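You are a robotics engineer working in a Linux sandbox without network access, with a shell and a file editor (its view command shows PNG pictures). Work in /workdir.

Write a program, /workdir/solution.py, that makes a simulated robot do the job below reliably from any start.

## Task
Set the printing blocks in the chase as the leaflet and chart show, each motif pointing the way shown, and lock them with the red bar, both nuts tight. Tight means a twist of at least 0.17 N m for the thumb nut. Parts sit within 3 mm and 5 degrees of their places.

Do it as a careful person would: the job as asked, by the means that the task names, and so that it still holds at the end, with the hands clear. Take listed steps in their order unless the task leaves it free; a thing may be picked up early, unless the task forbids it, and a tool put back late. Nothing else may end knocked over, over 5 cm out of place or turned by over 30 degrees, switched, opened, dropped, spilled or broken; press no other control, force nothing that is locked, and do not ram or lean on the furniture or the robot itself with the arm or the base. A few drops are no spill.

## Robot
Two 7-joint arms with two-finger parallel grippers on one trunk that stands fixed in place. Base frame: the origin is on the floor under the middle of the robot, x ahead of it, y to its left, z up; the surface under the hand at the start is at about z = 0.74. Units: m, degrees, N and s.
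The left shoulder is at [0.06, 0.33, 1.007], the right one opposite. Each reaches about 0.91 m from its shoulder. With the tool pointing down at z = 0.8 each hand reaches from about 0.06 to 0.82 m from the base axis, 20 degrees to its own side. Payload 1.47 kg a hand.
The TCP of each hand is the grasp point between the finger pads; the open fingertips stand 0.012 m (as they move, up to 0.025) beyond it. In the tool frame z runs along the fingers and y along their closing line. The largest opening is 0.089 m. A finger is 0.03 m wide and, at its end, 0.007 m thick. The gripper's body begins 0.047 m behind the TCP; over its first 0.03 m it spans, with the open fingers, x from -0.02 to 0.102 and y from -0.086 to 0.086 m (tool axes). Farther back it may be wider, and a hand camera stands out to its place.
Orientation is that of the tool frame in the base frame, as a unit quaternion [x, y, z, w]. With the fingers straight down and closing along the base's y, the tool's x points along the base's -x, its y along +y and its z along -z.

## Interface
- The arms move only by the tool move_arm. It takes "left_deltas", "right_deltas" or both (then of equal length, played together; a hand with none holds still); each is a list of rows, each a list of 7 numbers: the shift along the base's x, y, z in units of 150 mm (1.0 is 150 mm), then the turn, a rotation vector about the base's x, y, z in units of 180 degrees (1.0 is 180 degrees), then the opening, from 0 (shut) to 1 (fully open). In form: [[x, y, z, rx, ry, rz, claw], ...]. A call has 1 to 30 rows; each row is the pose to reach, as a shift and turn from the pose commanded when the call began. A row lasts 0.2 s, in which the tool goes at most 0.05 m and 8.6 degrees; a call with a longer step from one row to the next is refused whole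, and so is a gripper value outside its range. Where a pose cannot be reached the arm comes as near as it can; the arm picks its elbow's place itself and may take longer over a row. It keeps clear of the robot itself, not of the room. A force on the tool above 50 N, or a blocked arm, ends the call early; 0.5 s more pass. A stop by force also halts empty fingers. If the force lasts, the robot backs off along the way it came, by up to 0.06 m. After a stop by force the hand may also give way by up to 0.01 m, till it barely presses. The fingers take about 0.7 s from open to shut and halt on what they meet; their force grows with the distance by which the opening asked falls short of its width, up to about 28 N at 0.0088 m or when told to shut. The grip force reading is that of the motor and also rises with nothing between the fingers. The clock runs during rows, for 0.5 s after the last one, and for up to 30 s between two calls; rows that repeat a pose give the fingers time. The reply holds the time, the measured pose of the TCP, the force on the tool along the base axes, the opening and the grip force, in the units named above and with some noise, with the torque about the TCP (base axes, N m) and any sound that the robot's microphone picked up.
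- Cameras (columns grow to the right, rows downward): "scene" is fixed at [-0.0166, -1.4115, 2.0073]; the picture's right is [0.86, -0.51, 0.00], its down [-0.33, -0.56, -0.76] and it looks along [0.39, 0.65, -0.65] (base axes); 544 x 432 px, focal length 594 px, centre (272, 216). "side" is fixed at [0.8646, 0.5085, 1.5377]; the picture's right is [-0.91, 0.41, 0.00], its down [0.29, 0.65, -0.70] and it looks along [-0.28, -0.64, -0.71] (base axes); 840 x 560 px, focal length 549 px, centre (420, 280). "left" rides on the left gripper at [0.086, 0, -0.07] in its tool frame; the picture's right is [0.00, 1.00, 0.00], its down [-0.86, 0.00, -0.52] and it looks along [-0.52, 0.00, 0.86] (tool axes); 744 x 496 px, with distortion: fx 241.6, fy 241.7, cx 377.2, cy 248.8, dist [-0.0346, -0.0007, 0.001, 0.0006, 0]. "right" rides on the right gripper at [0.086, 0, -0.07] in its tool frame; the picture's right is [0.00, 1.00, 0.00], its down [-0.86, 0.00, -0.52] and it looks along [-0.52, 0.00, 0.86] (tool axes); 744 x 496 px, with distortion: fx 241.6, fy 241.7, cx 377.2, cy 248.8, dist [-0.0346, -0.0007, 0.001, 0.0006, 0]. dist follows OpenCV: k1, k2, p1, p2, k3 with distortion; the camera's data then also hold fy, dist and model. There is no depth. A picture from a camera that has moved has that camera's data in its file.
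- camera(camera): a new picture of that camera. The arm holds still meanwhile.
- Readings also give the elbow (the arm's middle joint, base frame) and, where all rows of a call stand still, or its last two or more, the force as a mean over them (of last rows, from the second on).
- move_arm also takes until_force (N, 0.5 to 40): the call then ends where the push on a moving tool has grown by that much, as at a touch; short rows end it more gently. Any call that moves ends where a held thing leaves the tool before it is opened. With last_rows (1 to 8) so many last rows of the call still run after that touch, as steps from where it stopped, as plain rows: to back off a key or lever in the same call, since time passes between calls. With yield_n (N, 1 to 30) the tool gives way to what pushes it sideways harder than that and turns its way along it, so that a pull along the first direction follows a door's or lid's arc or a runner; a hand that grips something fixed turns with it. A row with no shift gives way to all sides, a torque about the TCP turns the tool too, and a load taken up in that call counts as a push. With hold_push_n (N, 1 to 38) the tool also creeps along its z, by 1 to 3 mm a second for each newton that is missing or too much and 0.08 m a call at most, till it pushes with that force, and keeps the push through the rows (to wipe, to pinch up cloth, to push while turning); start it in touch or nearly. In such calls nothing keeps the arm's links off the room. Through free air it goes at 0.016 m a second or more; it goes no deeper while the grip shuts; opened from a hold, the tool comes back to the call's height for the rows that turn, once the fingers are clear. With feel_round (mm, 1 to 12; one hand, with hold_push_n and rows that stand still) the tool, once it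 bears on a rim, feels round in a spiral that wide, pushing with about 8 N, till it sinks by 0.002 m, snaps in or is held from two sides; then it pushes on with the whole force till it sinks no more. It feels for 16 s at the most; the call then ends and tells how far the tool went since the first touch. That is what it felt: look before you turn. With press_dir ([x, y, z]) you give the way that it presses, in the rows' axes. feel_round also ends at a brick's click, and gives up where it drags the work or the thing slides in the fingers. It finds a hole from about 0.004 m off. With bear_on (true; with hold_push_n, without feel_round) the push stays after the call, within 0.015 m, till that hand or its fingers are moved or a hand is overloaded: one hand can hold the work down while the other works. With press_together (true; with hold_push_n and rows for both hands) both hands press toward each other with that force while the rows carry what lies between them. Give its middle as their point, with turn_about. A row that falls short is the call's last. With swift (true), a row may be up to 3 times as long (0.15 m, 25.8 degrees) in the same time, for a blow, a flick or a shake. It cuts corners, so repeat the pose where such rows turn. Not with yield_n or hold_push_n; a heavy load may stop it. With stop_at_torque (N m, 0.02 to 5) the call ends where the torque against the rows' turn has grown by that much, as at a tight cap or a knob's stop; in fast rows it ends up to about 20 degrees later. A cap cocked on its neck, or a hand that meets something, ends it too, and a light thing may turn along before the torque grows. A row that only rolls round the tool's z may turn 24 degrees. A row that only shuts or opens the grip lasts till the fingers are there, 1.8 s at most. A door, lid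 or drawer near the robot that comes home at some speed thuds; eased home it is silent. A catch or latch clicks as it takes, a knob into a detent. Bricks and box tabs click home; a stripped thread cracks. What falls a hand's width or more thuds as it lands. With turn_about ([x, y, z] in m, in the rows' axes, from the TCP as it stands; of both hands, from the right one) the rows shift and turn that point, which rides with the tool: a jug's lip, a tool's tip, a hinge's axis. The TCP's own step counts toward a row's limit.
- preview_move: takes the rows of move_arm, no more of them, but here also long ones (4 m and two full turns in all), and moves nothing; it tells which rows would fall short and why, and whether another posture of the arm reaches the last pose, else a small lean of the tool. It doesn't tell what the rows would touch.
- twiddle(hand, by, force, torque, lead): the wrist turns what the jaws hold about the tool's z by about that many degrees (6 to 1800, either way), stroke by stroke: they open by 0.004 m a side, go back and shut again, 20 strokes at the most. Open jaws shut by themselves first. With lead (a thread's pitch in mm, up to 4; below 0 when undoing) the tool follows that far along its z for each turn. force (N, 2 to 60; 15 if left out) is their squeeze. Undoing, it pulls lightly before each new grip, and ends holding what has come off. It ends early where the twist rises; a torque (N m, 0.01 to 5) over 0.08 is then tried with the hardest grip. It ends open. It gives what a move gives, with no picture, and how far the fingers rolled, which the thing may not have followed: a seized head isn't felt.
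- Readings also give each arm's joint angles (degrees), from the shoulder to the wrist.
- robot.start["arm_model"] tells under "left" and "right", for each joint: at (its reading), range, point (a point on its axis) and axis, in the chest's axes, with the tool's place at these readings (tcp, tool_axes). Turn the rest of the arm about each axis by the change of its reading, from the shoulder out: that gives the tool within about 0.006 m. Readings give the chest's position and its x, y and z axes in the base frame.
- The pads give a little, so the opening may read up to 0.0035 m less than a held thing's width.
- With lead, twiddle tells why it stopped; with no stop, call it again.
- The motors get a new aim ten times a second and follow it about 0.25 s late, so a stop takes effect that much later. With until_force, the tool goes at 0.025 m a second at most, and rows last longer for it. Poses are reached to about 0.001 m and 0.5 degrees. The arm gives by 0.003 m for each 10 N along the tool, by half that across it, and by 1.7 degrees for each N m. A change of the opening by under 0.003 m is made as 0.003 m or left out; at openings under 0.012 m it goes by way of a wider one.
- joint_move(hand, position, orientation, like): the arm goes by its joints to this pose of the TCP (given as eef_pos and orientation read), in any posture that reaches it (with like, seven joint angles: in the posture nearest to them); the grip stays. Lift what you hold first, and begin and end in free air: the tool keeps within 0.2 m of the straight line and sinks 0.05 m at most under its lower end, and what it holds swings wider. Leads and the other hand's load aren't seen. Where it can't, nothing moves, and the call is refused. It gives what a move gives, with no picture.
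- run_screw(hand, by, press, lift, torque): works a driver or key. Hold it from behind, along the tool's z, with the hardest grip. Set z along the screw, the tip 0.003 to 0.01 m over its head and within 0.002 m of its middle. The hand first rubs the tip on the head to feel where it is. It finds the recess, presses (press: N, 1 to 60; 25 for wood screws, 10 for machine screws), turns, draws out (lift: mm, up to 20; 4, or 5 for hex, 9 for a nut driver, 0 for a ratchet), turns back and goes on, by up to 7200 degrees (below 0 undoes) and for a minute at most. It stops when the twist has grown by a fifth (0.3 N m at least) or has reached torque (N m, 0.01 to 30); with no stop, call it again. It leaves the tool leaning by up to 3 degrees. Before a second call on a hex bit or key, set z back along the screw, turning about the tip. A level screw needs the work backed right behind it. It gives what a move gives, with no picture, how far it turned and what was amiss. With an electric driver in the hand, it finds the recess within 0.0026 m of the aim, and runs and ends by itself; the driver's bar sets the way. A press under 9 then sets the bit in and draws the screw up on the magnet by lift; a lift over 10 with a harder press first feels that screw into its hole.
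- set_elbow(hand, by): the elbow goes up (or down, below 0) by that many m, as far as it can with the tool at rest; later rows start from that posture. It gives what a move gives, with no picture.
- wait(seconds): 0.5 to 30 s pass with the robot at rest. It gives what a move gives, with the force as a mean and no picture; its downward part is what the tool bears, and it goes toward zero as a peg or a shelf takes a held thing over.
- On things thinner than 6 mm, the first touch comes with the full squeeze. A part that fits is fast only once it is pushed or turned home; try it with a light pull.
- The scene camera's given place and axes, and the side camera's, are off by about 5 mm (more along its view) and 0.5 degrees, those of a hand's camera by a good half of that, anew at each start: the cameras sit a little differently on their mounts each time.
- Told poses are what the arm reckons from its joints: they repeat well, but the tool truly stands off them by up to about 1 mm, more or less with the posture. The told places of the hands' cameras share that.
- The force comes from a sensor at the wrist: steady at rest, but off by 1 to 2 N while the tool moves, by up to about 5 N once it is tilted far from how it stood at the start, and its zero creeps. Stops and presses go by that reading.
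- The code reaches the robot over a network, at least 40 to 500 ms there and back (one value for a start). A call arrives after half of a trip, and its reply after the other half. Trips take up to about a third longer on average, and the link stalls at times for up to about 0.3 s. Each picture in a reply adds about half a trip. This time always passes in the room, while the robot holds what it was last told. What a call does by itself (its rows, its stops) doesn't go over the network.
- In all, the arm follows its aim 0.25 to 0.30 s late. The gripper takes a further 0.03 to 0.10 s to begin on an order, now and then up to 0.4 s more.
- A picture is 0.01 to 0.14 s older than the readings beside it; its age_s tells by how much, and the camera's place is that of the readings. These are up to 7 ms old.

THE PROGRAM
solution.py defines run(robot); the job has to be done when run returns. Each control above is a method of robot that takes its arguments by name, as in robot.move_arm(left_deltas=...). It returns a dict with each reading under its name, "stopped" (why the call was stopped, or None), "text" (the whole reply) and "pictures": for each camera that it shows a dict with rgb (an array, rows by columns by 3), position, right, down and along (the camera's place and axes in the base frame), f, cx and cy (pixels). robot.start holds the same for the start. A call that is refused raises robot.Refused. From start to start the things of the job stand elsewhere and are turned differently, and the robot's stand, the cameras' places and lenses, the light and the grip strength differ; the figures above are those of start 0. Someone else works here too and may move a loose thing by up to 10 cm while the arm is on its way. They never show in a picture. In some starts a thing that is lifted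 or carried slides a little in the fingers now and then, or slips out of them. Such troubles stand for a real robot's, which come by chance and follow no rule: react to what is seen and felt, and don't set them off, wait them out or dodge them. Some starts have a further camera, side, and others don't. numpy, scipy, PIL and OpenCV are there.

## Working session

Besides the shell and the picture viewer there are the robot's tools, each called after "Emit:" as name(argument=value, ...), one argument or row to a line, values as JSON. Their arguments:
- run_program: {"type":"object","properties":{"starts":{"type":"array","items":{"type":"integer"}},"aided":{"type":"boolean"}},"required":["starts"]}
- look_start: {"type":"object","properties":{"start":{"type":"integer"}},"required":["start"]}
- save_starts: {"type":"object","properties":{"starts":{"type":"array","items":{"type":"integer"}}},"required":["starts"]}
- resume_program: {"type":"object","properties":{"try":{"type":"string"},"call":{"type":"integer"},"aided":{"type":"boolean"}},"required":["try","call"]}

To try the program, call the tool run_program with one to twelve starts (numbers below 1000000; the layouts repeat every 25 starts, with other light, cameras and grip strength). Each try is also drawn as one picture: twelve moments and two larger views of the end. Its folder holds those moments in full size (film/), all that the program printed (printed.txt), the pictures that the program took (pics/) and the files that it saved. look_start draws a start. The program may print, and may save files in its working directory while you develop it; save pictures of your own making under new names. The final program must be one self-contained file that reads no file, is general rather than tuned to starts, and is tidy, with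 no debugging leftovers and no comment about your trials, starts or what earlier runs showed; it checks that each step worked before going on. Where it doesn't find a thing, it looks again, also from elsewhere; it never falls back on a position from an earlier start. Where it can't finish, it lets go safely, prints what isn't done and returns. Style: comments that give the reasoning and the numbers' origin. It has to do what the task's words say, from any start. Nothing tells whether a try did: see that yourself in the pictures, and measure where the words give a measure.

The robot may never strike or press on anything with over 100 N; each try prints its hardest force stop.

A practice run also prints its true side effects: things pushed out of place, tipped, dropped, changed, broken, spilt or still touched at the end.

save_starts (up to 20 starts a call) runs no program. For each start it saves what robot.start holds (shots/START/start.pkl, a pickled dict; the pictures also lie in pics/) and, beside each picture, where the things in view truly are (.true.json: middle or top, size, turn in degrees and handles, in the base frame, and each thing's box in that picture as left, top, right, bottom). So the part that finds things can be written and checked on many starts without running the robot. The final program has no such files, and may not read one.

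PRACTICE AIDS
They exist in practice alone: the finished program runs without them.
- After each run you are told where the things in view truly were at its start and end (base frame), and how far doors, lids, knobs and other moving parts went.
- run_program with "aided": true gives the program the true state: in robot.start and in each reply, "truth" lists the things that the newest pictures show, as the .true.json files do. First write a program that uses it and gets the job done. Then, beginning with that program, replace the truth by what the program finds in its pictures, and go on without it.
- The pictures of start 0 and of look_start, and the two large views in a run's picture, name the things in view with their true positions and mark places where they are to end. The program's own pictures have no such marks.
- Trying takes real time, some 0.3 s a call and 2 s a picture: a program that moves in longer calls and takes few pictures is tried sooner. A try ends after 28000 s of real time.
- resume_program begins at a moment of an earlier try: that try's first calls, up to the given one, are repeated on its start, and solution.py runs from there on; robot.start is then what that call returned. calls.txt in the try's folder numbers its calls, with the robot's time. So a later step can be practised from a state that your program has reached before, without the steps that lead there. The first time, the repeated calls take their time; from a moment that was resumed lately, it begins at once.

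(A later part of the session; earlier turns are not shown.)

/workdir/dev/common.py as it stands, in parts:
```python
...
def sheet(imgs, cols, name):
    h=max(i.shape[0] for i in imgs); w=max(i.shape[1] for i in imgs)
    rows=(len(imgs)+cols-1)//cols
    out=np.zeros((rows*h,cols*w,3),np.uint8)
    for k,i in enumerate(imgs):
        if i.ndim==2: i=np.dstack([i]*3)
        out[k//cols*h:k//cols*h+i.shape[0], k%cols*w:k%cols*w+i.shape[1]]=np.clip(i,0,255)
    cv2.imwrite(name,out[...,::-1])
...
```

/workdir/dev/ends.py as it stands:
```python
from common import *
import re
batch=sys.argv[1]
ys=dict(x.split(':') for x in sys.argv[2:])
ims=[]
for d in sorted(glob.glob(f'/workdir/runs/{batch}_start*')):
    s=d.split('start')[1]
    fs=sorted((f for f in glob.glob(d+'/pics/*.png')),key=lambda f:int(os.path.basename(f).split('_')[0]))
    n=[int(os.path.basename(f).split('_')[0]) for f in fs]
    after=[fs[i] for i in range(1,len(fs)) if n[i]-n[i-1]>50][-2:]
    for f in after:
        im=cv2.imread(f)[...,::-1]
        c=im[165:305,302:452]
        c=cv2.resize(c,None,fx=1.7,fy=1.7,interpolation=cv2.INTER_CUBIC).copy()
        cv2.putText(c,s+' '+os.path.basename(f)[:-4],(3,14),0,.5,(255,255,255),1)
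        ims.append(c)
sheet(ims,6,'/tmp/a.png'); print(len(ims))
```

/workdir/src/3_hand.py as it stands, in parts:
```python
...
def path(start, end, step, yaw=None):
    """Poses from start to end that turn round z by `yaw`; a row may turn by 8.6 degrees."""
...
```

View /tmp/a.png

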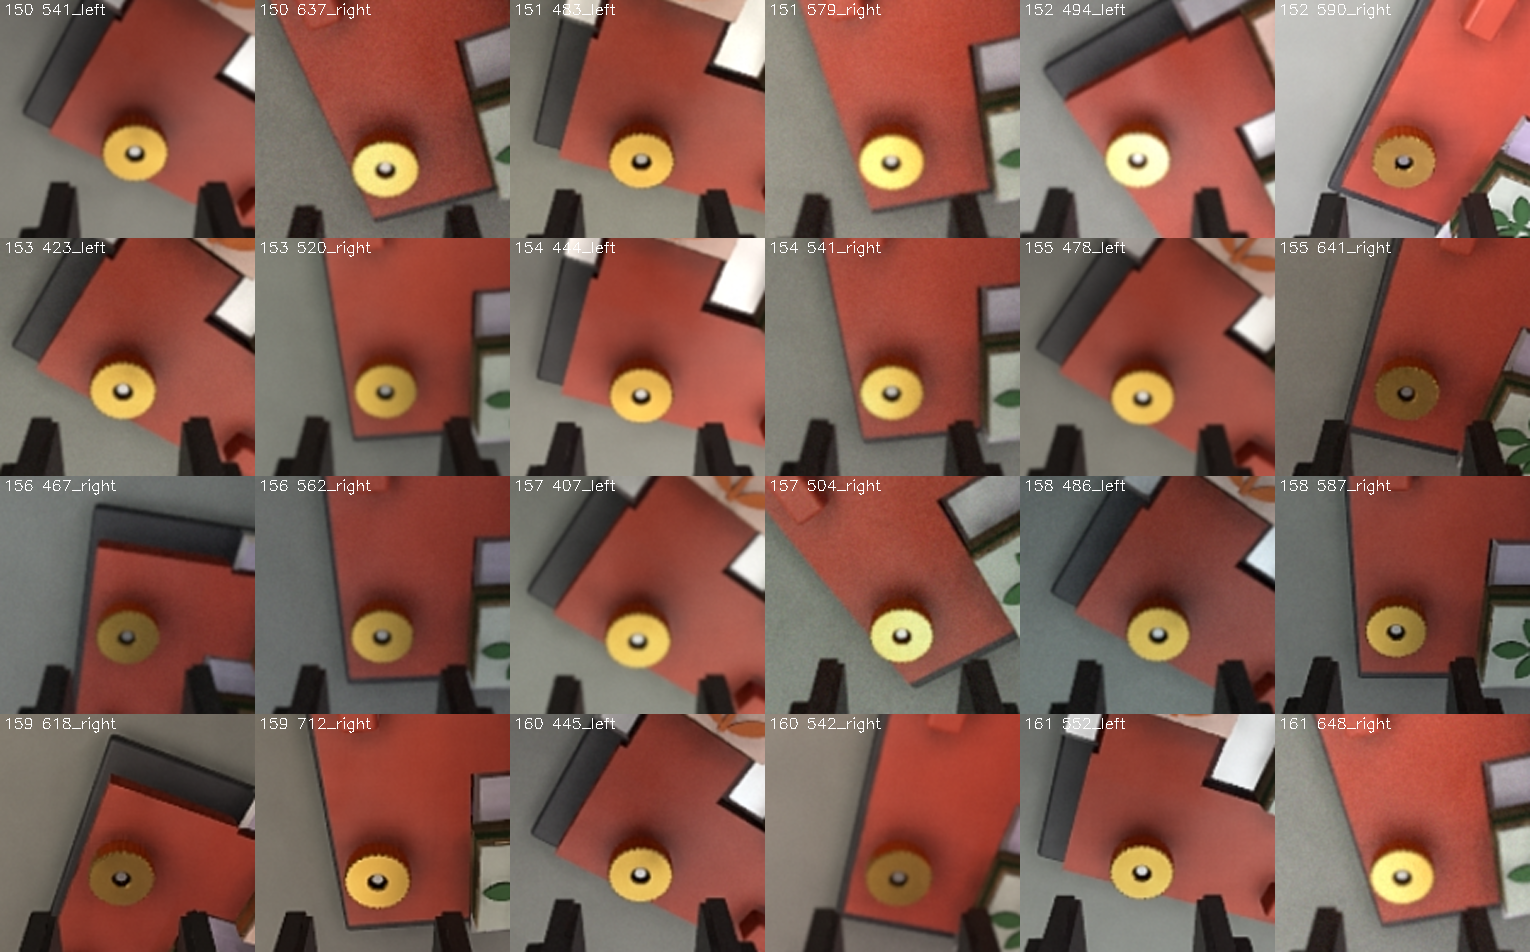

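View /workdir/runs/030_start159/film.png

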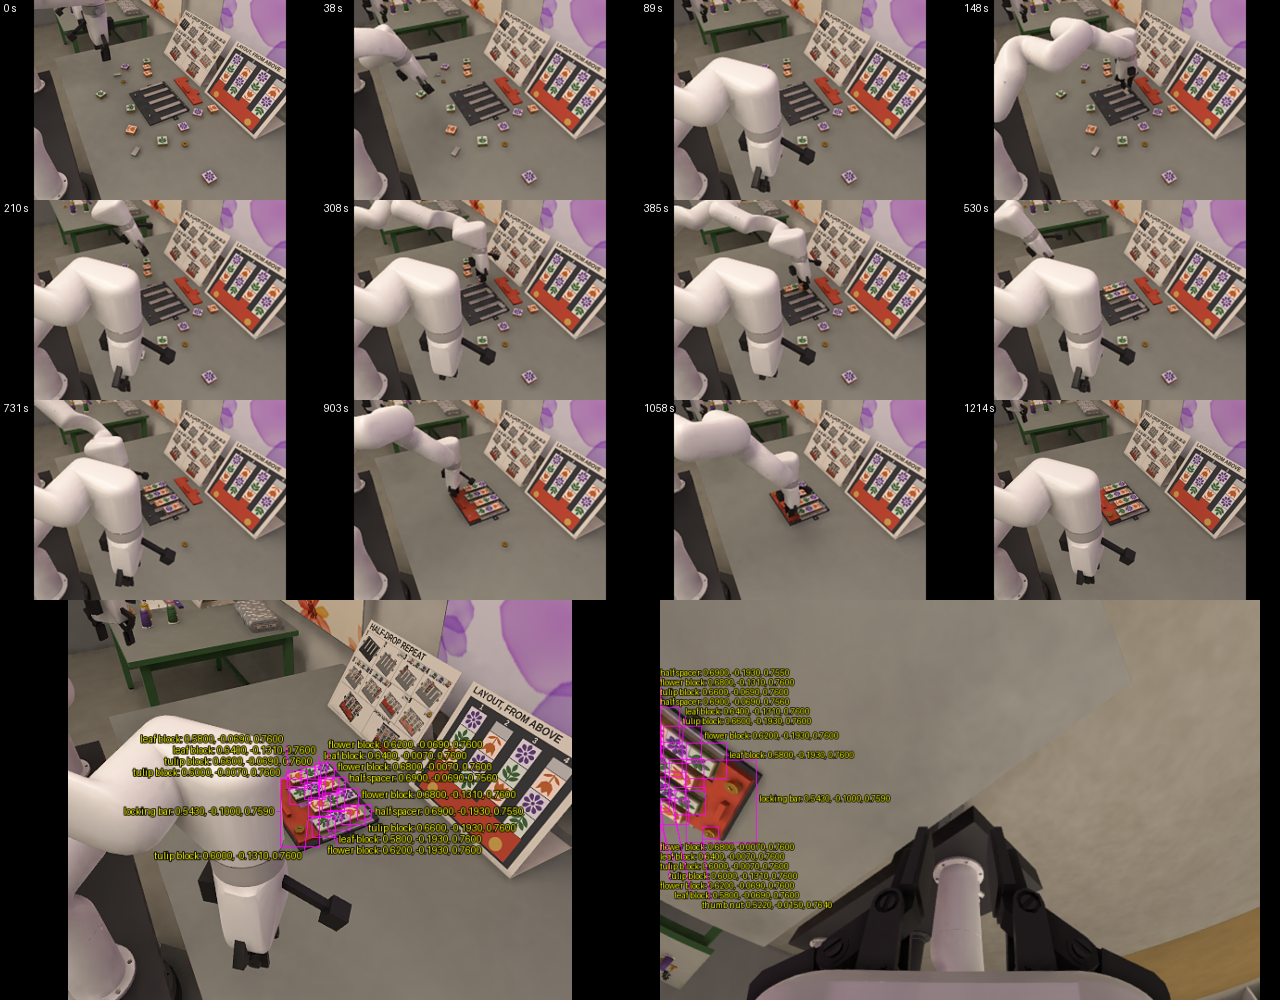

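```bash
cd /workdir && cp solution.py backup/solution_030.py && md5sum solution.py && cat runs/030_start*/printed.txt | grep -c "left the tool"; grep -l "left the tool" runs/030_start*/printed.txt | wc -l; cat runs/030_start*/printed.txt | grep -v "left the tool" | sort | uniq -c
```

```text
518859a1c49823aad0a741ddb79b4772  solution.py
12
6
     12 Done.
```

Emit:
run_program(
  starts=[162,163,164,165,166,167,168,169,170,171,172,173],
)

```text
start 162: the program ran to its end; ended at 1073 s after 605 calls; force stops 0; side effects: none; picture: runs/031_start162/film.png
truly, at the start (base frame, m): flower block middle [0.752, 0.169, 0.752], turned -100.0 degrees; leaf block middle [0.619, 0.329, 0.752], turned 4.0 degrees; tulip block middle [0.435, -0.462, 0.752], turned -14.0 degrees; half spacer middle [0.446, 0.188, 0.748], turned 122.0 degrees; tulip block middle [0.768, 0.249, 0.752], turned 17.0 degrees; flower block middle [0.461, -0.381, 0.752], turned -167.0 degrees; leaf block middle [0.673, 0.132, 0.752], turned -85.0 degrees; flower block middle [0.643, -0.372, 0.752], turned -21.0 degrees; leaf block middle [0.568, -0.488, 0.752], turned -123.0 degrees; tulip block middle [0.526, 0.169, 0.752], turned -108.0 degrees; half spacer middle [0.418, -0.244, 0.748], turned 43.0 degrees; tulip block middle [0.568, -0.294, 0.752], turned -56.0 degrees; flower block middle [0.341, -0.236, 0.752], turned -96.0 degrees; leaf block middle [0.365, -0.036, 0.752], turned 104.0 degrees; locking bar middle [0.781, -0.144, 0.751], turned -91.0 degrees; thumb nut middle [0.59, 0.133, 0.746], turned -118.0 degrees
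truly, at the end (base frame, m): flower block middle [0.68, -0.007, 0.76], turned -90.0 degrees; leaf block middle [0.64, -0.007, 0.76], turned -90.0 degrees; tulip block middle [0.66, -0.193, 0.76], turned 90.0 degrees; half spacer middle [0.69, -0.068, 0.756], turned 90.0 degrees; tulip block middle [0.66, -0.069, 0.76], turned 90.0 degrees; flower block middle [0.62, -0.193, 0.76], turned -180.0 degrees; leaf block middle [0.58, -0.192, 0.76], turned 90.0 degrees; flower block middle [0.68, -0.13, 0.76], turned 0.0 degrees; leaf block middle [0.64, -0.13, 0.76], turned -90.0 degrees; tulip block middle [0.6, -0.007, 0.76], turned -90.0 degrees; half spacer middle [0.69, -0.192, 0.756], turned 90.0 degrees; tulip block middle [0.6, -0.13, 0.76], turned -90.0 degrees; flower block middle [0.62, -0.069, 0.76], turned 0.0 degrees; leaf block middle [0.58, -0.069, 0.76], turned 90.0 degrees; locking bar middle [0.543, -0.1, 0.759], turned -90.0 degrees; thumb nut middle [0.522, -0.015, 0.764], turned -113.0 degrees
the tulip of column 2: stopped in row 8 (left hand): the held thing left the tool; the commanded pose is now the measured one
the right nut: stopped in row 14 (right hand): the held thing left the tool; the commanded pose is now the measured one
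Done.

start 163: the program ran to its end; ended at 1454 s after 745 calls; force stops 0; side effects: none; picture: runs/031_start163/film.png
truly, at the start (base frame, m): flower block middle [0.704, 0.228, 0.752], turned 95.0 degrees; leaf block middle [0.696, 0.394, 0.752], turned 157.0 degrees; tulip block middle [0.351, -0.103, 0.752], turned -80.0 degrees; half spacer middle [0.818, 0.12, 0.748], turned -5.0 degrees; tulip block middle [0.537, 0.243, 0.752], turned -116.0 degrees; flower block middle [0.517, -0.496, 0.752], turned -144.0 degrees; leaf block middle [0.499, 0.316, 0.752], turned 27.0 degrees; flower block middle [0.725, -0.271, 0.752], turned 154.0 degrees; leaf block middle [0.459, 0.037, 0.752], turned 95.0 degrees; tulip block middle [0.476, 0.149, 0.752], turned -130.0 degrees; half spacer middle [0.715, -0.176, 0.748], turned -4.0 degrees; tulip block middle [0.637, -0.294, 0.752], turned 59.0 degrees; flower block middle [0.396, -0.244, 0.752], turned -174.0 degrees; leaf block middle [0.802, 0.247, 0.752], turned 66.0 degrees; locking bar middle [0.804, -0.027, 0.751], turned -88.0 degrees; thumb nut middle [0.632, 0.325, 0.746], turned -57.0 degrees
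truly, at the end (base frame, m): flower block middle [0.68, 0.093, 0.76], turned 90.0 degrees; leaf block middle [0.64, 0.093, 0.76], turned -90.0 degrees; tulip block middle [0.6, -0.031, 0.76], turned -90.0 degrees; half spacer middle [0.69, -0.093, 0.756], turned -90.0 degrees; tulip block middle [0.6, 0.093, 0.76], turned -90.0 degrees; flower block middle [0.62, -0.093, 0.76], turned -90.0 degrees; leaf block middle [0.58, 0.031, 0.76], turned 90.0 degrees; flower block middle [0.68, -0.031, 0.76], turned 180.0 degrees; leaf block middle [0.64, -0.031, 0.76], turned -90.0 degrees; tulip block middle [0.66, 0.031, 0.76], turned 90.0 degrees; half spacer middle [0.69, 0.031, 0.756], turned 90.0 degrees; tulip block middle [0.66, -0.093, 0.76], turned 90.0 degrees; flower block middle [0.62, 0.031, 0.76], turned -180.0 degrees; leaf block middle [0.579, -0.093, 0.76], turned 90.0 degrees; locking bar middle [0.542, 0.0, 0.759], turned -90.0 degrees; thumb nut middle [0.522, 0.085, 0.764], turned -58.0 degrees
the spacer of column 2: stopped in row 7 (right hand): the held thing left the tool; the commanded pose is now the measured one
the spacer of column 4: no part for it is within reach
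the leaf of column 1: stopped in row 14 (left hand): the held thing left the tool; the commanded pose is now the measured one
Done.

start 164: the program ran to its end; ended at 850 s after 477 calls; force stops 0; side effects: none; picture: runs/031_start164/film.png
truly, at the start (base frame, m): flower block middle [0.533, 0.291, 0.752], turned 55.0 degrees; leaf block middle [0.49, 0.392, 0.752], turned -55.0 degrees; tulip block middle [0.767, -0.471, 0.752], turned 134.0 degrees; half spacer middle [0.803, 0.302, 0.748], turned -93.0 degrees; tulip block middle [0.663, 0.324, 0.752], turned 59.0 degrees; flower block middle [0.531, -0.274, 0.752], turned -63.0 degrees; leaf block middle [0.39, 0.109, 0.752], turned -152.0 degrees; flower block middle [0.773, -0.259, 0.752], turned 50.0 degrees; leaf block middle [0.691, -0.178, 0.752], turned -1.0 degrees; tulip block middle [0.462, 0.216, 0.752], turned -171.0 degrees; half spacer middle [0.654, -0.277, 0.748], turned 22.0 degrees; tulip block middle [0.434, -0.022, 0.752], turned 102.0 degrees; flower block middle [0.678, -0.361, 0.752], turned 102.0 degrees; leaf block middle [0.654, 0.226, 0.752], turned -5.0 degrees; locking bar middle [0.792, 0.012, 0.751], turned -86.0 degrees; thumb nut middle [0.577, 0.197, 0.746], turned 146.0 degrees
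truly, at the end (base frame, m): flower block middle [0.68, 0.093, 0.76], turned 90.0 degrees; leaf block middle [0.64, 0.093, 0.76], turned -90.0 degrees; tulip block middle [0.66, -0.093, 0.76], turned 90.0 degrees; half spacer middle [0.69, -0.092, 0.756], turned -90.0 degrees; tulip block middle [0.66, 0.032, 0.76], turned 90.0 degrees; flower block middle [0.62, 0.032, 0.76], turned -90.0 degrees; leaf block middle [0.58, 0.032, 0.76], turned 90.0 degrees; flower block middle [0.62, -0.093, 0.76], turned 0.0 degrees; leaf block middle [0.58, -0.092, 0.76], turned 90.0 degrees; tulip block middle [0.6, 0.093, 0.76], turned -90.0 degrees; half spacer middle [0.69, 0.032, 0.756], turned 90.0 degrees; tulip block middle [0.6, -0.031, 0.76], turned -90.0 degrees; flower block middle [0.68, -0.031, 0.76], turned 90.0 degrees; leaf block middle [0.64, -0.031, 0.76], turned -90.0 degrees; locking bar middle [0.542, 0.0, 0.759], turned -90.0 degrees; thumb nut middle [0.522, 0.085, 0.764], turned 153.0 degrees
Done.

start 165: the program ran to its end; ended at 1001 s after 564 calls; force stops 0; side effects: none; picture: runs/031_start165/film.png
truly, at the start (base frame, m): flower block middle [0.824, 0.103, 0.752], turned -145.0 degrees; leaf block middle [0.607, 0.243, 0.752], turned -6.0 degrees; tulip block middle [0.419, -0.291, 0.752], turned -75.0 degrees; half spacer middle [0.402, -0.032, 0.748], turned -101.0 degrees; tulip block middle [0.712, 0.343, 0.752], turned -101.0 degrees; flower block middle [0.451, -0.116, 0.752], turned -129.0 degrees; leaf block middle [0.663, 0.054, 0.752], turned 164.0 degrees; flower block middle [0.618, -0.474, 0.752], turned 174.0 degrees; leaf block middle [0.49, -0.636, 0.752], turned 133.0 degrees; tulip block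 middle [0.589, 0.126, 0.752], turned 179.0 degrees; half spacer middle [0.704, -0.412, 0.748], turned 103.0 degrees; tulip block middle [0.519, -0.327, 0.752], turned 128.0 degrees; flower block middle [0.545, -0.49, 0.752], turned -125.0 degrees; leaf block middle [0.496, 0.269, 0.752], turned 63.0 degrees; locking bar middle [0.758, -0.197, 0.751], turned -90.0 degrees; thumb nut middle [0.732, 0.111, 0.746], turned 173.0 degrees
truly, at the end (base frame, m): flower block middle [0.62, -0.243, 0.76], turned -180.0 degrees; leaf block middle [0.64, -0.057, 0.76], turned -90.0 degrees; tulip block middle [0.6, -0.181, 0.76], turned -90.0 degrees; half spacer middle [0.69, -0.118, 0.756], turned -90.0 degrees; tulip block middle [0.6, -0.057, 0.76], turned -90.0 degrees; flower block middle [0.68, -0.056, 0.76], turned -180.0 degrees; leaf block middle [0.58, -0.243, 0.76], turned 90.0 degrees; flower block middle [0.62, -0.118, 0.76], turned 180.0 degrees; leaf block middle [0.64, -0.18, 0.76], turned -90.0 degrees; tulip block middle [0.66, -0.118, 0.76], turned 90.0 degrees; half spacer middle [0.69, -0.242, 0.756], turned -90.0 degrees; tulip block middle [0.66, -0.242, 0.76], turned 90.0 degrees; flower block middle [0.68, -0.18, 0.76], turned -90.0 degrees; leaf block middle [0.58, -0.119, 0.76], turned 90.0 degrees; locking bar middle [0.542, -0.15, 0.759], turned -90.0 degrees; thumb nut middle [0.522, -0.065, 0.764], turned 97.0 degrees
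the flower of column 4: stopped in row 13 (left hand): the held thing left the tool; the commanded pose is now the measured one
the left nut: stopped in row 5 (left hand): the held thing left the tool; the commanded pose is now the measured one
Done.

start 166: the program ran to its end; ended at 984 s after 535 calls; force stops 0; side effects: none; picture: runs/031_start166/film.png
truly, at the start (base frame, m): flower block middle [0.491, -0.033, 0.752], turned 104.0 degrees; leaf block middle [0.79, 0.142, 0.752], turned 75.0 degrees; tulip block middle [0.749, -0.547, 0.752], turned 132.0 degrees; half spacer middle [0.81, 0.055, 0.748], turned 111.0 degrees; tulip block middle [0.353, 0.132, 0.752], turned -100.0 degrees; flower block middle [0.445, -0.397, 0.752], turned -150.0 degrees; leaf block middle [0.73, 0.252, 0.752], turned 78.0 degrees; flower block middle [0.617, -0.574, 0.752], turned 91.0 degrees; leaf block middle [0.418, -0.579, 0.752], turned -162.0 degrees; tulip block middle [0.547, 0.127, 0.752], turned -125.0 degrees; half spacer middle [0.688, -0.557, 0.748], turned 98.0 degrees; tulip block middle [0.527, -0.421, 0.752], turned 50.0 degrees; flower block middle [0.619, -0.49, 0.752], turned -22.0 degrees; leaf block middle [0.383, -0.13, 0.752], turned -56.0 degrees; locking bar middle [0.786, -0.181, 0.751], turned -83.0 degrees; thumb nut middle [0.643, 0.023, 0.746], turned 160.0 degrees
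truly, at the end (base frame, m): flower block middle [0.68, -0.106, 0.76], turned 90.0 degrees; leaf block middle [0.58, -0.293, 0.76], turned 90.0 degrees; tulip block middle [0.66, -0.293, 0.76], turned 90.0 degrees; half spacer middle [0.69, -0.293, 0.756], turned -90.0 degrees; tulip block middle [0.6, -0.107, 0.76], turned -90.0 degrees; flower block middle [0.62, -0.168, 0.76], turned 180.0 degrees; leaf block middle [0.58, -0.169, 0.76], turned 90.0 degrees; flower block middle [0.62, -0.293, 0.76], turned 90.0 degrees; leaf block middle [0.64, -0.231, 0.76], turned -90.0 degrees; tulip block middle [0.66, -0.169, 0.76], turned 90.0 degrees; half spacer middle [0.69, -0.169, 0.756], turned -90.0 degrees; tulip block middle [0.6, -0.23, 0.76], turned -90.0 degrees; flower block middle [0.68, -0.231, 0.76], turned 0.0 degrees; leaf block middle [0.64, -0.106, 0.76], turned -90.0 degrees; locking bar middle [0.542, -0.2, 0.759], turned -90.0 degrees; thumb nut middle [0.522, -0.115, 0.764], turned 156.0 degrees
the spacer of column 4: the part isn't in the fingers as it should be
Done.

start 167: the program ran to its end; ended at 1180 s after 695 calls; force stops 0; side effects: none; picture: runs/031_start167/film.png
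truly, at the start (base frame, m): flower block middle [0.601, 0.37, 0.752], turned -102.0 degrees; leaf block middle [0.669, 0.445, 0.752], turned -8.0 degrees; tulip block middle [0.793, -0.22, 0.752], turned -67.0 degrees; half spacer middle [0.526, 0.221, 0.748], turned -61.0 degrees; tulip block middle [0.599, 0.295, 0.752], turned 130.0 degrees; flower block middle [0.465, 0.057, 0.752], turned -145.0 degrees; leaf block middle [0.775, 0.157, 0.752], turned 6.0 degrees; flower block middle [0.706, -0.476, 0.752], turned 87.0 degrees; leaf block middle [0.673, -0.213, 0.752], turned -171.0 degrees; tulip block middle [0.449, -0.117, 0.752], turned -29.0 degrees; half spacer middle [0.539, -0.235, 0.748], turned -51.0 degrees; tulip block middle [0.511, -0.305, 0.752], turned -180.0 degrees; flower block middle [0.626, -0.357, 0.752], turned -148.0 degrees; leaf block middle [0.424, 0.173, 0.752], turned -20.0 degrees; locking bar middle [0.768, -0.01, 0.751], turned -82.0 degrees; thumb nut middle [0.774, 0.38, 0.746], turned -103.0 degrees
truly, at the end (base frame, m): flower block middle [0.68, 0.093, 0.76], turned -90.0 degrees; leaf block middle [0.64, 0.093, 0.76], turned -90.0 degrees; tulip block middle [0.66, -0.093, 0.76], turned 90.0 degrees; half spacer middle [0.69, 0.031, 0.756], turned -90.0 degrees; tulip block middle [0.66, 0.031, 0.76], turned 90.0 degrees; flower block middle [0.62, 0.031, 0.76], turned 180.0 degrees; leaf block middle [0.58, -0.093, 0.76], turned 90.0 degrees; flower block middle [0.62, -0.093, 0.76], turned 90.0 degrees; leaf block middle [0.64, -0.031, 0.76], turned -90.0 degrees; tulip block middle [0.6, 0.093, 0.76], turned -90.0 degrees; half spacer middle [0.69, -0.093, 0.756], turned 90.0 degrees; tulip block middle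 [0.6, -0.031, 0.76], turned -90.0 degrees; flower block middle [0.68, -0.031, 0.76], turned 180.0 degrees; leaf block middle [0.58, 0.031, 0.76], turned 90.0 degrees; locking bar middle [0.543, 0.0, 0.759], turned -90.0 degrees; thumb nut middle [0.522, -0.085, 0.764], turned -166.0 degrees
the tulip of column 1: stopped in row 14 (right hand): the held thing left the tool; the commanded pose is now the measured one
the leaf of column 2: stopped in row 11 (left hand): the held thing left the tool; the commanded pose is now the measured one
the tulip of column 3: stopped in row 9 (right hand): the held thing left the tool; the commanded pose is now the measured one
the leaf of column 4: stopped in row 5 (left hand): the held thing left the tool; the commanded pose is now the measured one
Done.

start 168: the program ran to its end; ended at 996 s after 540 calls; force stops 0; side effects: none; picture: runs/031_start168/film.png
truly, at the start (base frame, m): flower block middle [0.544, 0.129, 0.752], turned -58.0 degrees; leaf block middle [0.614, 0.358, 0.752], turned 142.0 degrees; tulip block middle [0.462, -0.139, 0.752], turned -66.0 degrees; half spacer middle [0.418, 0.29, 0.748], turned 37.0 degrees; tulip block middle [0.807, -0.037, 0.752], turned 35.0 degrees; flower block middle [0.729, -0.453, 0.752], turned 38.0 degrees; leaf block middle [0.603, 0.211, 0.752], turned -8.0 degrees; flower block middle [0.427, -0.461, 0.752], turned -125.0 degrees; leaf block middle [0.503, -0.495, 0.752], turned 114.0 degrees; tulip block middle [0.744, 0.169, 0.752], turned -78.0 degrees; half spacer middle [0.523, -0.257, 0.748], turned -149.0 degrees; tulip block middle [0.638, -0.357, 0.752], turned 32.0 degrees; flower block middle [0.556, -0.423, 0.752], turned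 176.0 degrees; leaf block middle [0.814, 0.11, 0.752], turned 65.0 degrees; locking bar middle [0.788, -0.252, 0.751], turned 95.0 degrees; thumb nut middle [0.67, 0.135, 0.746], turned 73.0 degrees
truly, at the end (base frame, m): flower block middle [0.68, -0.006, 0.76], turned -90.0 degrees; leaf block middle [0.58, -0.069, 0.76], turned 90.0 degrees; tulip block middle [0.6, -0.006, 0.76], turned -90.0 degrees; half spacer middle [0.69, -0.068, 0.756], turned 90.0 degrees; tulip block middle [0.66, -0.192, 0.76], turned 90.0 degrees; flower block middle [0.68, -0.131, 0.76], turned 90.0 degrees; leaf block middle [0.64, -0.007, 0.76], turned -90.0 degrees; flower block middle [0.62, -0.193, 0.76], turned -90.0 degrees; leaf block middle [0.64, -0.13, 0.76], turned -90.0 degrees; tulip block middle [0.6, -0.131, 0.76], turned -90.0 degrees; half spacer middle [0.69, -0.193, 0.756], turned -90.0 degrees; tulip block middle [0.66, -0.069, 0.76], turned 90.0 degrees; flower block middle [0.62, -0.068, 0.76], turned -180.0 degrees; leaf block middle [0.579, -0.193, 0.76], turned 90.0 degrees; locking bar middle [0.543, -0.1, 0.759], turned -90.0 degrees; thumb nut middle [0.522, -0.015, 0.764], turned 70.0 degrees
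the leaf of column 1: stopped in row 13 (left hand): the held thing left the tool; the commanded pose is now the measured one
Done.

start 169: the program ran to its end; ended at 940 s after 495 calls; force stops 0; side effects: none; picture: runs/031_start169/film.png
truly, at the start (base frame, m): flower block middle [0.367, -0.069, 0.752], turned -128.0 degrees; leaf block middle [0.65, 0.148, 0.752], turned -99.0 degrees; tulip block middle [0.729, -0.671, 0.752], turned -175.0 degrees; half spacer middle [0.456, 0.14, 0.748], turned -112.0 degrees; tulip block middle [0.568, -0.013, 0.752], turned 89.0 degrees; flower block middle [0.8, -0.43, 0.752], turned -67.0 degrees; leaf block middle [0.447, -0.072, 0.752], turned -134.0 degrees; flower block middle [0.337, -0.356, 0.752], turned 14.0 degrees; leaf block middle [0.694, -0.398, 0.752], turned -145.0 degrees; tulip block middle [0.511, 0.111, 0.752], turned -173.0 degrees; half spacer middle [0.44, -0.317, 0.748], turned -170.0 degrees; tulip block middle [0.473, -0.615, 0.752], turned 148.0 degrees; flower block middle [0.605, -0.475, 0.752], turned -158.0 degrees; leaf block middle [0.777, 0.202, 0.752], turned -118.0 degrees; locking bar middle [0.787, -0.034, 0.751], turned -78.0 degrees; thumb nut middle [0.66, 0.023, 0.746], turned -173.0 degrees
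truly, at the end (base frame, m): flower block middle [0.68, -0.106, 0.76], turned 180.0 degrees; leaf block middle [0.64, -0.23, 0.76], turned -90.0 degrees; tulip block middle [0.66, -0.293, 0.76], turned 90.0 degrees; half spacer middle [0.69, -0.168, 0.756], turned -90.0 degrees; tulip block middle [0.66, -0.168, 0.76], turned 90.0 degrees; flower block middle [0.62, -0.293, 0.76], turned -90.0 degrees; leaf block middle [0.64, -0.106, 0.76], turned -90.0 degrees; flower block middle [0.68, -0.23, 0.76], turned 0.0 degrees; leaf block middle [0.58, -0.168, 0.76], turned 90.0 degrees; tulip block middle [0.6, -0.107, 0.76], turned -90.0 degrees; half spacer middle [0.69, -0.292, 0.756], turned -90.0 degrees; tulip block middle [0.6, -0.231, 0.76], turned -90.0 degrees; flower block middle [0.62, -0.168, 0.76], turned 180.0 degrees; leaf block middle [0.58, -0.293, 0.76], turned 90.0 degrees; locking bar middle [0.542, -0.2, 0.759], turned -90.0 degrees; thumb nut middle [0.522, -0.115, 0.764], turned 148.0 degrees
Done.

start 170: the program ran to its end; ended at 1216 s after 681 calls; force stops 0; side effects: none; picture: runs/031_start170/film.png
truly, at the start (base frame, m): flower block middle [0.761, 0.01, 0.752], turned 179.0 degrees; leaf block middle [0.371, 0.22, 0.752], turned -133.0 degrees; tulip block middle [0.629, -0.45, 0.752], turned 69.0 degrees; half spacer middle [0.466, 0.367, 0.748], turned -2.0 degrees; tulip block middle [0.623, 0.133, 0.752], turned 179.0 degrees; flower block middle [0.423, -0.223, 0.752], turned 103.0 degrees; leaf block middle [0.608, 0.307, 0.752], turned 86.0 degrees; flower block middle [0.565, -0.505, 0.752], turned -177.0 degrees; leaf block middle [0.805, -0.336, 0.752], turned -67.0 degrees; tulip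 block middle [0.473, -0.15, 0.752], turned -139.0 degrees; half spacer middle [0.496, -0.452, 0.748], turned 77.0 degrees; tulip block middle [0.397, -0.365, 0.752], turned 177.0 degrees; flower block middle [0.693, -0.315, 0.752], turned 19.0 degrees; leaf block middle [0.757, 0.186, 0.752], turned -168.0 degrees; locking bar middle [0.788, -0.148, 0.751], turned -93.0 degrees; thumb nut middle [0.363, 0.01, 0.746], turned 39.0 degrees
truly, at the end (base frame, m): flower block middle [0.62, -0.193, 0.76], turned 90.0 degrees; leaf block middle [0.64, -0.006, 0.76], turned -90.0 degrees; tulip block middle [0.66, -0.068, 0.76], turned 90.0 degrees; half spacer middle [0.69, -0.069, 0.756], turned -90.0 degrees; tulip block middle [0.6, -0.007, 0.76], turned -90.0 degrees; flower block middle [0.68, -0.006, 0.76], turned 90.0 degrees; leaf block middle [0.58, -0.069, 0.76], turned 90.0 degrees; flower block middle [0.68, -0.13, 0.76], turned -180.0 degrees; leaf block middle [0.58, -0.192, 0.76], turned 90.0 degrees; tulip block middle [0.66, -0.193, 0.76], turned 90.0 degrees; half spacer middle [0.69, -0.193, 0.756], turned -90.0 degrees; tulip block middle [0.6, -0.131, 0.76], turned -90.0 degrees; flower block middle [0.62, -0.068, 0.76], turned 0.0 degrees; leaf block middle [0.64, -0.131, 0.76], turned -90.0 degrees; locking bar middle [0.542, -0.1, 0.759], turned -90.0 degrees; thumb nut middle [0.522, -0.015, 0.764], turned 51.0 degrees
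the spacer of column 2: stopped in row 7 (left hand): the held thing left the tool; the commanded pose is now the measured one
the tulip of column 2: the fingers met something beside the tulip
the right nut: stopped in row 5 (right hand): the held thing left the tool; the commanded pose is now the measured one
Done.

start 171: the program ran to its end; ended at 1005 s after 472 calls; force stops 0; side effects: none; picture: runs/031_start171/film.png
truly, at the start (base frame, m): flower block middle [0.411, 0.172, 0.752], turned 114.0 degrees; leaf block middle [0.48, 0.323, 0.752], turned 57.0 degrees; tulip block middle [0.771, -0.348, 0.752], turned -130.0 degrees; half spacer middle [0.674, 0.068, 0.748], turned 89.0 degrees; tulip block middle [0.464, -0.031, 0.752], turned -111.0 degrees; flower block middle [0.578, -0.349, 0.752], turned -30.0 degrees; leaf block middle [0.689, 0.2, 0.752], turned -155.0 degrees; flower block middle [0.472, -0.146, 0.752], turned 111.0 degrees; leaf block middle [0.7, -0.339, 0.752], turned -89.0 degrees; tulip block middle [0.582, 0.182, 0.752], turned 24.0 degrees; half spacer middle [0.613, -0.471, 0.748], turned -179.0 degrees; tulip block middle [0.452, -0.514, 0.752], turned 125.0 degrees; flower block middle [0.763, -0.44, 0.752], turned 127.0 degrees; leaf block middle [0.426, 0.088, 0.752], turned -46.0 degrees; locking bar middle [0.779, -0.132, 0.751], turned -80.0 degrees; thumb nut middle [0.559, 0.029, 0.746], turned 154.0 degrees
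truly, at the end (base frame, m): flower block middle [0.68, -0.056, 0.76], turned 90.0 degrees; leaf block middle [0.58, -0.119, 0.76], turned 90.0 degrees; tulip block middle [0.6, -0.18, 0.76], turned -90.0 degrees; half spacer middle [0.69, -0.242, 0.756], turned 90.0 degrees; tulip block middle [0.6, -0.057, 0.76], turned -90.0 degrees; flower block middle [0.68, -0.181, 0.76], turned 0.0 degrees; leaf block middle [0.58, -0.243, 0.76], turned 90.0 degrees; flower block middle [0.62, -0.119, 0.76], turned 90.0 degrees; leaf block middle [0.64, -0.181, 0.76], turned -90.0 degrees; tulip block middle [0.66, -0.243, 0.76], turned 90.0 degrees; half spacer middle [0.69, -0.118, 0.756], turned -90.0 degrees; tulip block middle [0.66, -0.118, 0.76], turned 90.0 degrees; flower block middle [0.62, -0.242, 0.76], turned -180.0 degrees; leaf block middle [0.64, -0.056, 0.76], turned -90.0 degrees; locking bar middle [0.542, -0.15, 0.759], turned -90.0 degrees; thumb nut middle [0.522, -0.065, 0.764], turned 160.0 degrees
Done.

start 172: the program ran to its end; ended at 1004 s after 494 calls; force stops 0; side effects: none; picture: runs/031_start172/film.png
truly, at the start (base frame, m): flower block middle [0.643, 0.078, 0.752], turned -31.0 degrees; leaf block middle [0.777, 0.158, 0.752], turned -2.0 degrees; tulip block middle [0.392, -0.14, 0.752], turned 180.0 degrees; half spacer middle [0.616, 0.155, 0.748], turned 136.0 degrees; tulip block middle [0.454, 0.238, 0.752], turned 108.0 degrees; flower block middle [0.799, -0.235, 0.752], turned -59.0 degrees; leaf block middle [0.54, 0.242, 0.752], turned 116.0 degrees; flower block middle [0.564, -0.395, 0.752], turned 145.0 degrees; leaf block middle [0.798, -0.463, 0.752], turned -107.0 degrees; tulip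 block middle [0.777, 0.254, 0.752], turned -173.0 degrees; half spacer middle [0.55, -0.301, 0.748], turned 5.0 degrees; tulip block middle [0.493, -0.484, 0.752], turned 1.0 degrees; flower block middle [0.477, -0.234, 0.752], turned -2.0 degrees; leaf block middle [0.485, 0.067, 0.752], turned 16.0 degrees; locking bar middle [0.781, -0.025, 0.751], turned -86.0 degrees; thumb nut middle [0.545, 0.115, 0.746], turned -75.0 degrees
truly, at the end (base frame, m): flower block middle [0.68, -0.006, 0.76], turned -90.0 degrees; leaf block middle [0.58, -0.193, 0.76], turned 90.0 degrees; tulip block middle [0.6, -0.007, 0.76], turned -90.0 degrees; half spacer middle [0.69, -0.192, 0.756], turned 90.0 degrees; tulip block middle [0.66, -0.068, 0.76], turned 90.0 degrees; flower block middle [0.62, -0.193, 0.76], turned -90.0 degrees; leaf block middle [0.58, -0.069, 0.76], turned 90.0 degrees; flower block middle [0.68, -0.13, 0.76], turned -180.0 degrees; leaf block middle [0.64, -0.13, 0.76], turned -90.0 degrees; tulip block middle [0.66, -0.193, 0.76], turned 90.0 degrees; half spacer middle [0.69, -0.068, 0.756], turned 90.0 degrees; tulip block middle [0.6, -0.13, 0.76], turned -90.0 degrees; flower block middle [0.62, -0.069, 0.76], turned 0.0 degrees; leaf block middle [0.64, -0.006, 0.76], turned -90.0 degrees; locking bar middle [0.542, -0.1, 0.759], turned -90.0 degrees; thumb nut middle [0.522, -0.015, 0.764], turned -78.0 degrees
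Done.

start 173: the program ran to its end; ended at 900 s after 476 calls; force stops 0; side effects: none; picture: runs/031_start173/film.png
truly, at the start (base frame, m): flower block middle [0.474, 0.119, 0.752], turned 18.0 degrees; leaf block middle [0.466, 0.281, 0.752], turned -28.0 degrees; tulip block middle [0.542, -0.264, 0.752], turned -44.0 degrees; half spacer middle [0.631, 0.147, 0.748], turned -176.0 degrees; tulip block middle [0.437, 0.38, 0.752], turned 56.0 degrees; flower block middle [0.418, -0.154, 0.752], turned -87.0 degrees; leaf block middle [0.557, 0.188, 0.752], turned 114.0 degrees; flower block middle [0.723, -0.429, 0.752], turned -34.0 degrees; leaf block middle [0.459, -0.336, 0.752], turned 120.0 degrees; tulip block middle [0.588, 0.269, 0.752], turned -82.0 degrees; half spacer middle [0.549, -0.516, 0.748], turned 157.0 degrees; tulip block middle [0.622, -0.333, 0.752], turned -58.0 degrees; flower block middle [0.728, -0.34, 0.752], turned 107.0 degrees; leaf block middle [0.417, -0.072, 0.752], turned -17.0 degrees; locking bar middle [0.738, 0.033, 0.751], turned 109.0 degrees; thumb nut middle [0.392, 0.247, 0.746], turned 117.0 degrees
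truly, at the end (base frame, m): flower block middle [0.68, -0.007, 0.76], turned 0.0 degrees; leaf block middle [0.64, -0.007, 0.76], turned -90.0 degrees; tulip block middle [0.66, -0.193, 0.76], turned 90.0 degrees; half spacer middle [0.69, -0.193, 0.756], turned -90.0 degrees; tulip block middle [0.66, -0.069, 0.76], turned 90.0 degrees; flower block middle [0.62, -0.069, 0.76], turned 0.0 degrees; leaf block middle [0.58, -0.069, 0.76], turned 90.0 degrees; flower block middle [0.62, -0.193, 0.76], turned 0.0 degrees; leaf block middle [0.58, -0.193, 0.76], turned 90.0 degrees; tulip block middle [0.6, -0.007, 0.76], turned -90.0 degrees; half spacer middle [0.69, -0.069, 0.756], turned -90.0 degrees; tulip block middle [0.6, -0.131, 0.76], turned -90.0 degrees; flower block middle [0.68, -0.131, 0.76], turned 90.0 degrees; leaf block middle [0.64, -0.131, 0.76], turned -90.0 degrees; locking bar middle [0.542, -0.1, 0.759], turned -90.0 degrees; thumb nut middle [0.522, -0.015, 0.764], turned 136.0 degrees
Done.
```

Emit:
run_program(
  starts=[174],
)

```text
start 174: the program ran to its end; ended at 988 s after 487 calls; force stops 0; side effects: none; picture: runs/032_start174/film.png
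truly, at the start (base frame, m): flower block middle [0.63, 0.213, 0.752], turned -118.0 degrees; leaf block middle [0.542, 0.033, 0.752], turned -43.0 degrees; tulip block middle [0.411, -0.378, 0.752], turned 84.0 degrees; half spacer middle [0.741, 0.093, 0.748], turned 143.0 degrees; tulip block middle [0.48, 0.29, 0.752], turned -64.0 degrees; flower block middle [0.544, -0.384, 0.752], turned 44.0 degrees; leaf block middle [0.344, -0.037, 0.752], turned 92.0 degrees; flower block middle [0.729, -0.446, 0.752], turned 7.0 degrees; leaf block middle [0.652, -0.59, 0.752], turned 144.0 degrees; tulip block middle [0.336, 0.063, 0.752], turned 168.0 degrees; half spacer middle [0.691, -0.331, 0.748], turned 24.0 degrees; tulip block middle [0.427, -0.121, 0.752], turned 100.0 degrees; flower block middle [0.626, -0.429, 0.752], turned 156.0 degrees; leaf block middle [0.617, 0.31, 0.752], turned 163.0 degrees; locking bar middle [0.757, -0.132, 0.751], turned -90.0 degrees; thumb nut middle [0.676, 0.113, 0.746], turned 17.0 degrees
truly, at the end (base frame, m): flower block middle [0.62, -0.119, 0.76], turned -90.0 degrees; leaf block middle [0.64, -0.056, 0.76], turned -90.0 degrees; tulip block middle [0.66, -0.242, 0.76], turned 90.0 degrees; half spacer middle [0.69, -0.243, 0.756], turned -90.0 degrees; tulip block middle [0.6, -0.057, 0.76], turned -90.0 degrees; flower block middle [0.68, -0.056, 0.76], turned 90.0 degrees; leaf block middle [0.58, -0.243, 0.76], turned 90.0 degrees; flower block middle [0.62, -0.243, 0.76], turned 0.0 degrees; leaf block middle [0.64, -0.18, 0.76], turned -90.0 degrees; tulip block middle [0.66, -0.119, 0.76], turned 90.0 degrees; half spacer middle [0.69, -0.118, 0.756], turned 90.0 degrees; tulip block middle [0.6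, -0.18, 0.76], turned -90.0 degrees; flower block middle [0.68, -0.181, 0.76], turned -180.0 degrees; leaf block middle [0.58, -0.119, 0.76], turned 90.0 degrees; locking bar middle [0.542, -0.15, 0.759], turned -90.0 degrees; thumb nut middle [0.522, -0.065, 0.764], turned 22.0 degrees
Done.
```

```bash
cd /workdir/dev && python ends.py '03[12]'; cd ..; for r in 030 031 032; do for d in runs/${r}_start*; do cmp -s solution.py $d/solution.py || echo differs $d; done; done; cat runs/03[012]_start*/printed.txt | grep -c "left the tool"; grep -l "left the tool" runs/03[012]_start*/printed.txt | wc -l; grep -v -e "left the tool" -e "^Done" runs/03[012]_start*/printed.txt; for s in 163 166 170; do ls runs/031_start$s/pics/*.png | xargs -n1 basename | sort -n | tr '\n' ' ' | sed 's/.png//g;s/_left/l/g;s/_right/r/g'; echo; echo; done
```

```text
26
25
12
runs/031_start163/printed.txt:the spacer of column 4: no part for it is within reach
runs/031_start166/printed.txt:the spacer of column 4: the part isn't in the fingers as it should be
runs/031_start170/printed.txt:the tulip of column 2: the fingers met something beside the tulip
000l 000r 000_scene 000_side 006l 010l 013l 017l 023r 027r 031r 034r 038r 048r 052r 056r 059r 065l 069l 072l 076l 080l 084l 089l 091l 099r 103r 108r 112r 117r 120r 124r 127r 130r 134r 139l 143l 146l 149l 153l 156l 160l 164l 168l 170l 177r 181r 186r 190r 195r 199r 204r 214r 218r 221r 225r 228r 233l 236l 240l 243l 247l 251l 255l 257l 261l 266l 270l 272l 274l 276l 280l 282l 287l 292l 297l 305l 309l 314l 320l 326l 331l 339l 342l 346l 349l 354r 357r 360r 363r 367r 369r 373r 375r 389l 393l 399l 403l 408l 414l 420l 427r 432r 438r 443r 447r 453r 459l 464l 470l 476r 480r 487r 491r 496r 500r 510r 514r 518r 524r 531r 535r 539r 545r 549r 553r 560r 566l 570l 576l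 580l 584l 589l 591l 597r 601r 605r 611l 615l 621l 701l 707r 711r 717r 797r 

000l 000r 000_scene 000_side 006l 009l 013l 017l 023r 026r 030r 033r 037r 044r 049r 060r 068l 078l 081l 085l 088l 094r 098r 101r 104r 108r 110r 114r 116r 121r 126r 134r 140r 145r 154r 158r 163r 170r 174r 179r 185r 190r 194r 201r 205r 211r 218r 222r 226r 233r 239l 244l 250l 257r 261r 268r 272r 276r 283r 287r 292r 297r 306r 311r 313r 317r 323r 328r 332r 338r 345l 349l 358r 363r 369r 373r 375r 379r 381r 386r 390r 394r 398r 402r 408r 489r 493r 498r 503r 584r 

000l 000r 000_scene 000_side 006l 009l 013l 016l 022r 026r 029r 033r 039l 049l 053l 056l 060l 066r 070r 073r 077r 081r 083r 088r 092r 099l 104l 108l 111l 118r 123r 127r 132r 139l 145l 149l 160l 167r 173r 177r 186r 190r 195r 201r 208l 213l 219l 223l 228l 234l 241r 248r 252r 255r 258r 263l 266l 270l 273l 279r 281r 285r 289r 293r 298r 304r 308r 313r 319r 325l 330l 336l 342r 347r 353r 359l 365l 371l 377r 382r 388r 392r 398r 404r 410l 416l 420l 431r 436r 441r 445r 454r 458r 460r 464r 468r 472r 476r 480r 485r 489r 494r 575r 579r 587r 590r 594r 597r 602l 605l 608l 611l 616r 620r 624r 632r 636r 643r 647r 652r 733r 
```

View /tmp/a.png

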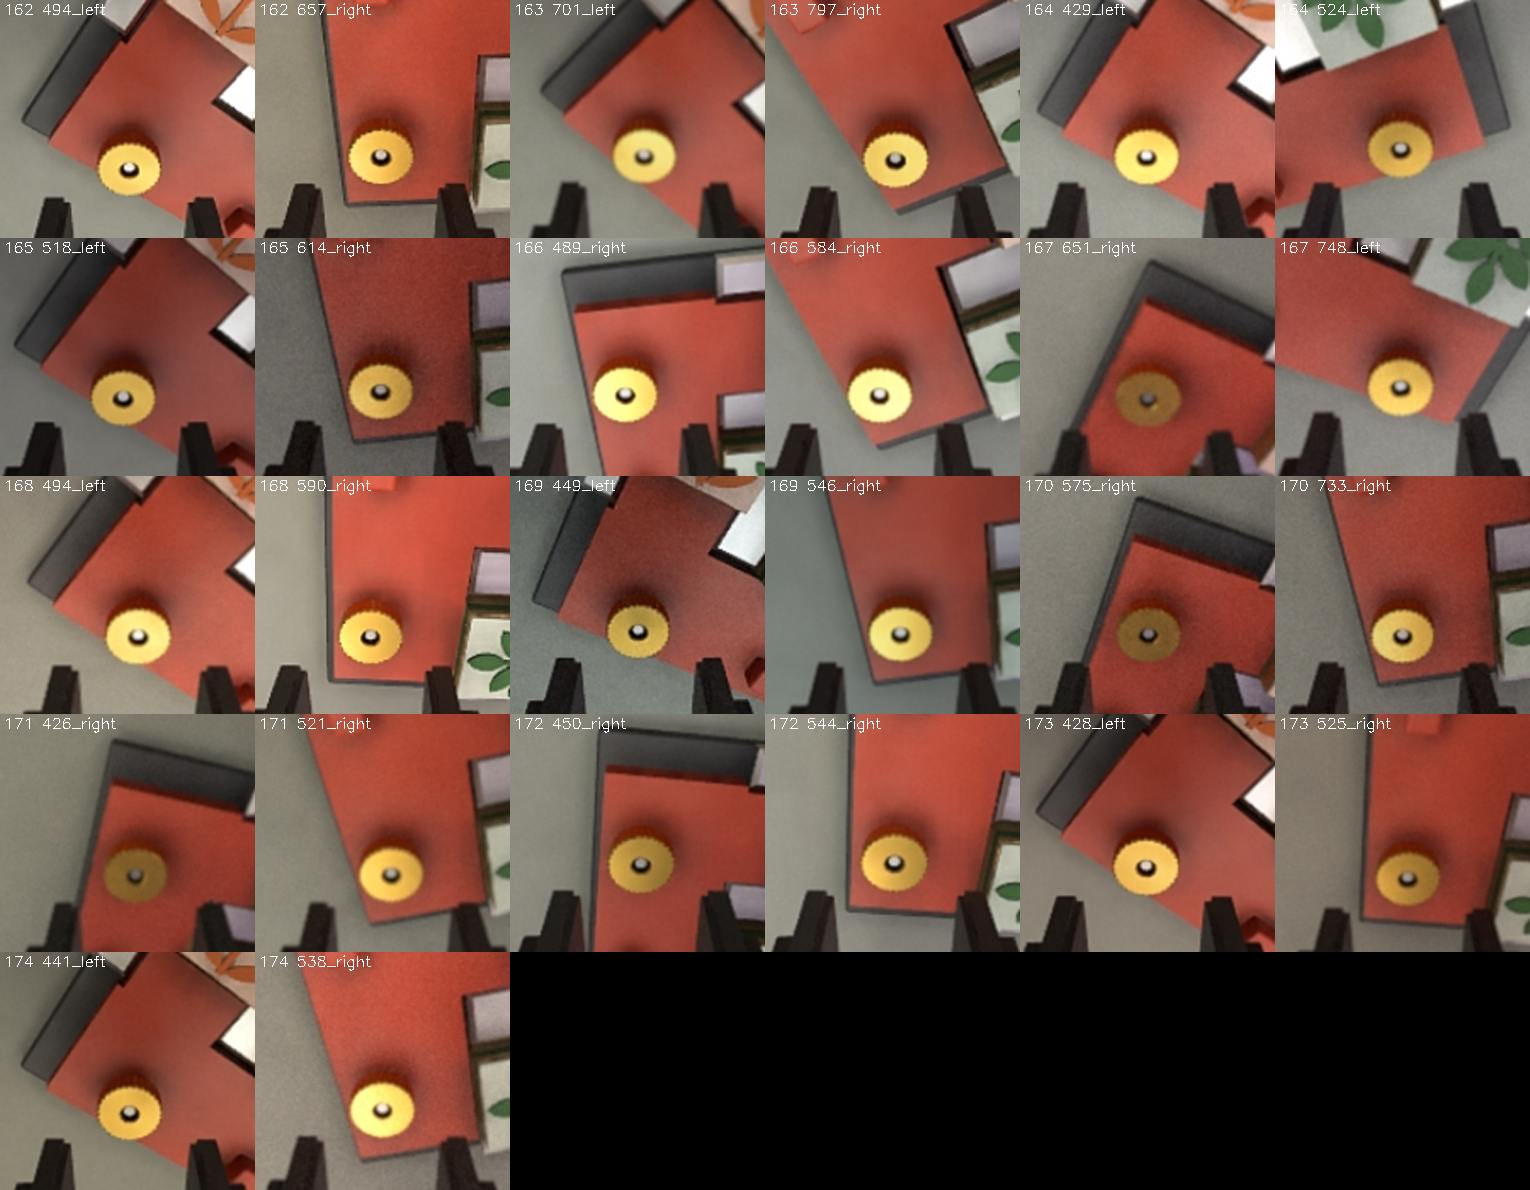

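```bash
cd /workdir/dev && cat > show.py <<'E'
from common import *
ims=[]
for a in sys.argv[1:]:
    run,n=a.split(':'); f=glob.glob(f'/workdir/runs/{run}/pics/{int(n):03d}_*.png')[0]
    im=cv2.imread(f)[...,::-1][0:400,120:630].copy()
    cv2.putText(im,run[-3:]+' '+os.path.basename(f),(3,16),0,.6,(255,255,0),2); ims.append(im)
sheet(ims,3,'/tmp/a.png')
E
python show.py 031_start163:99 031_start163:112 031_start163:117 031_start166:68 031_start166:81 031_start166:121 031_start170:234 031_start170:241 031_start170:266
```

```text
(no output)
```

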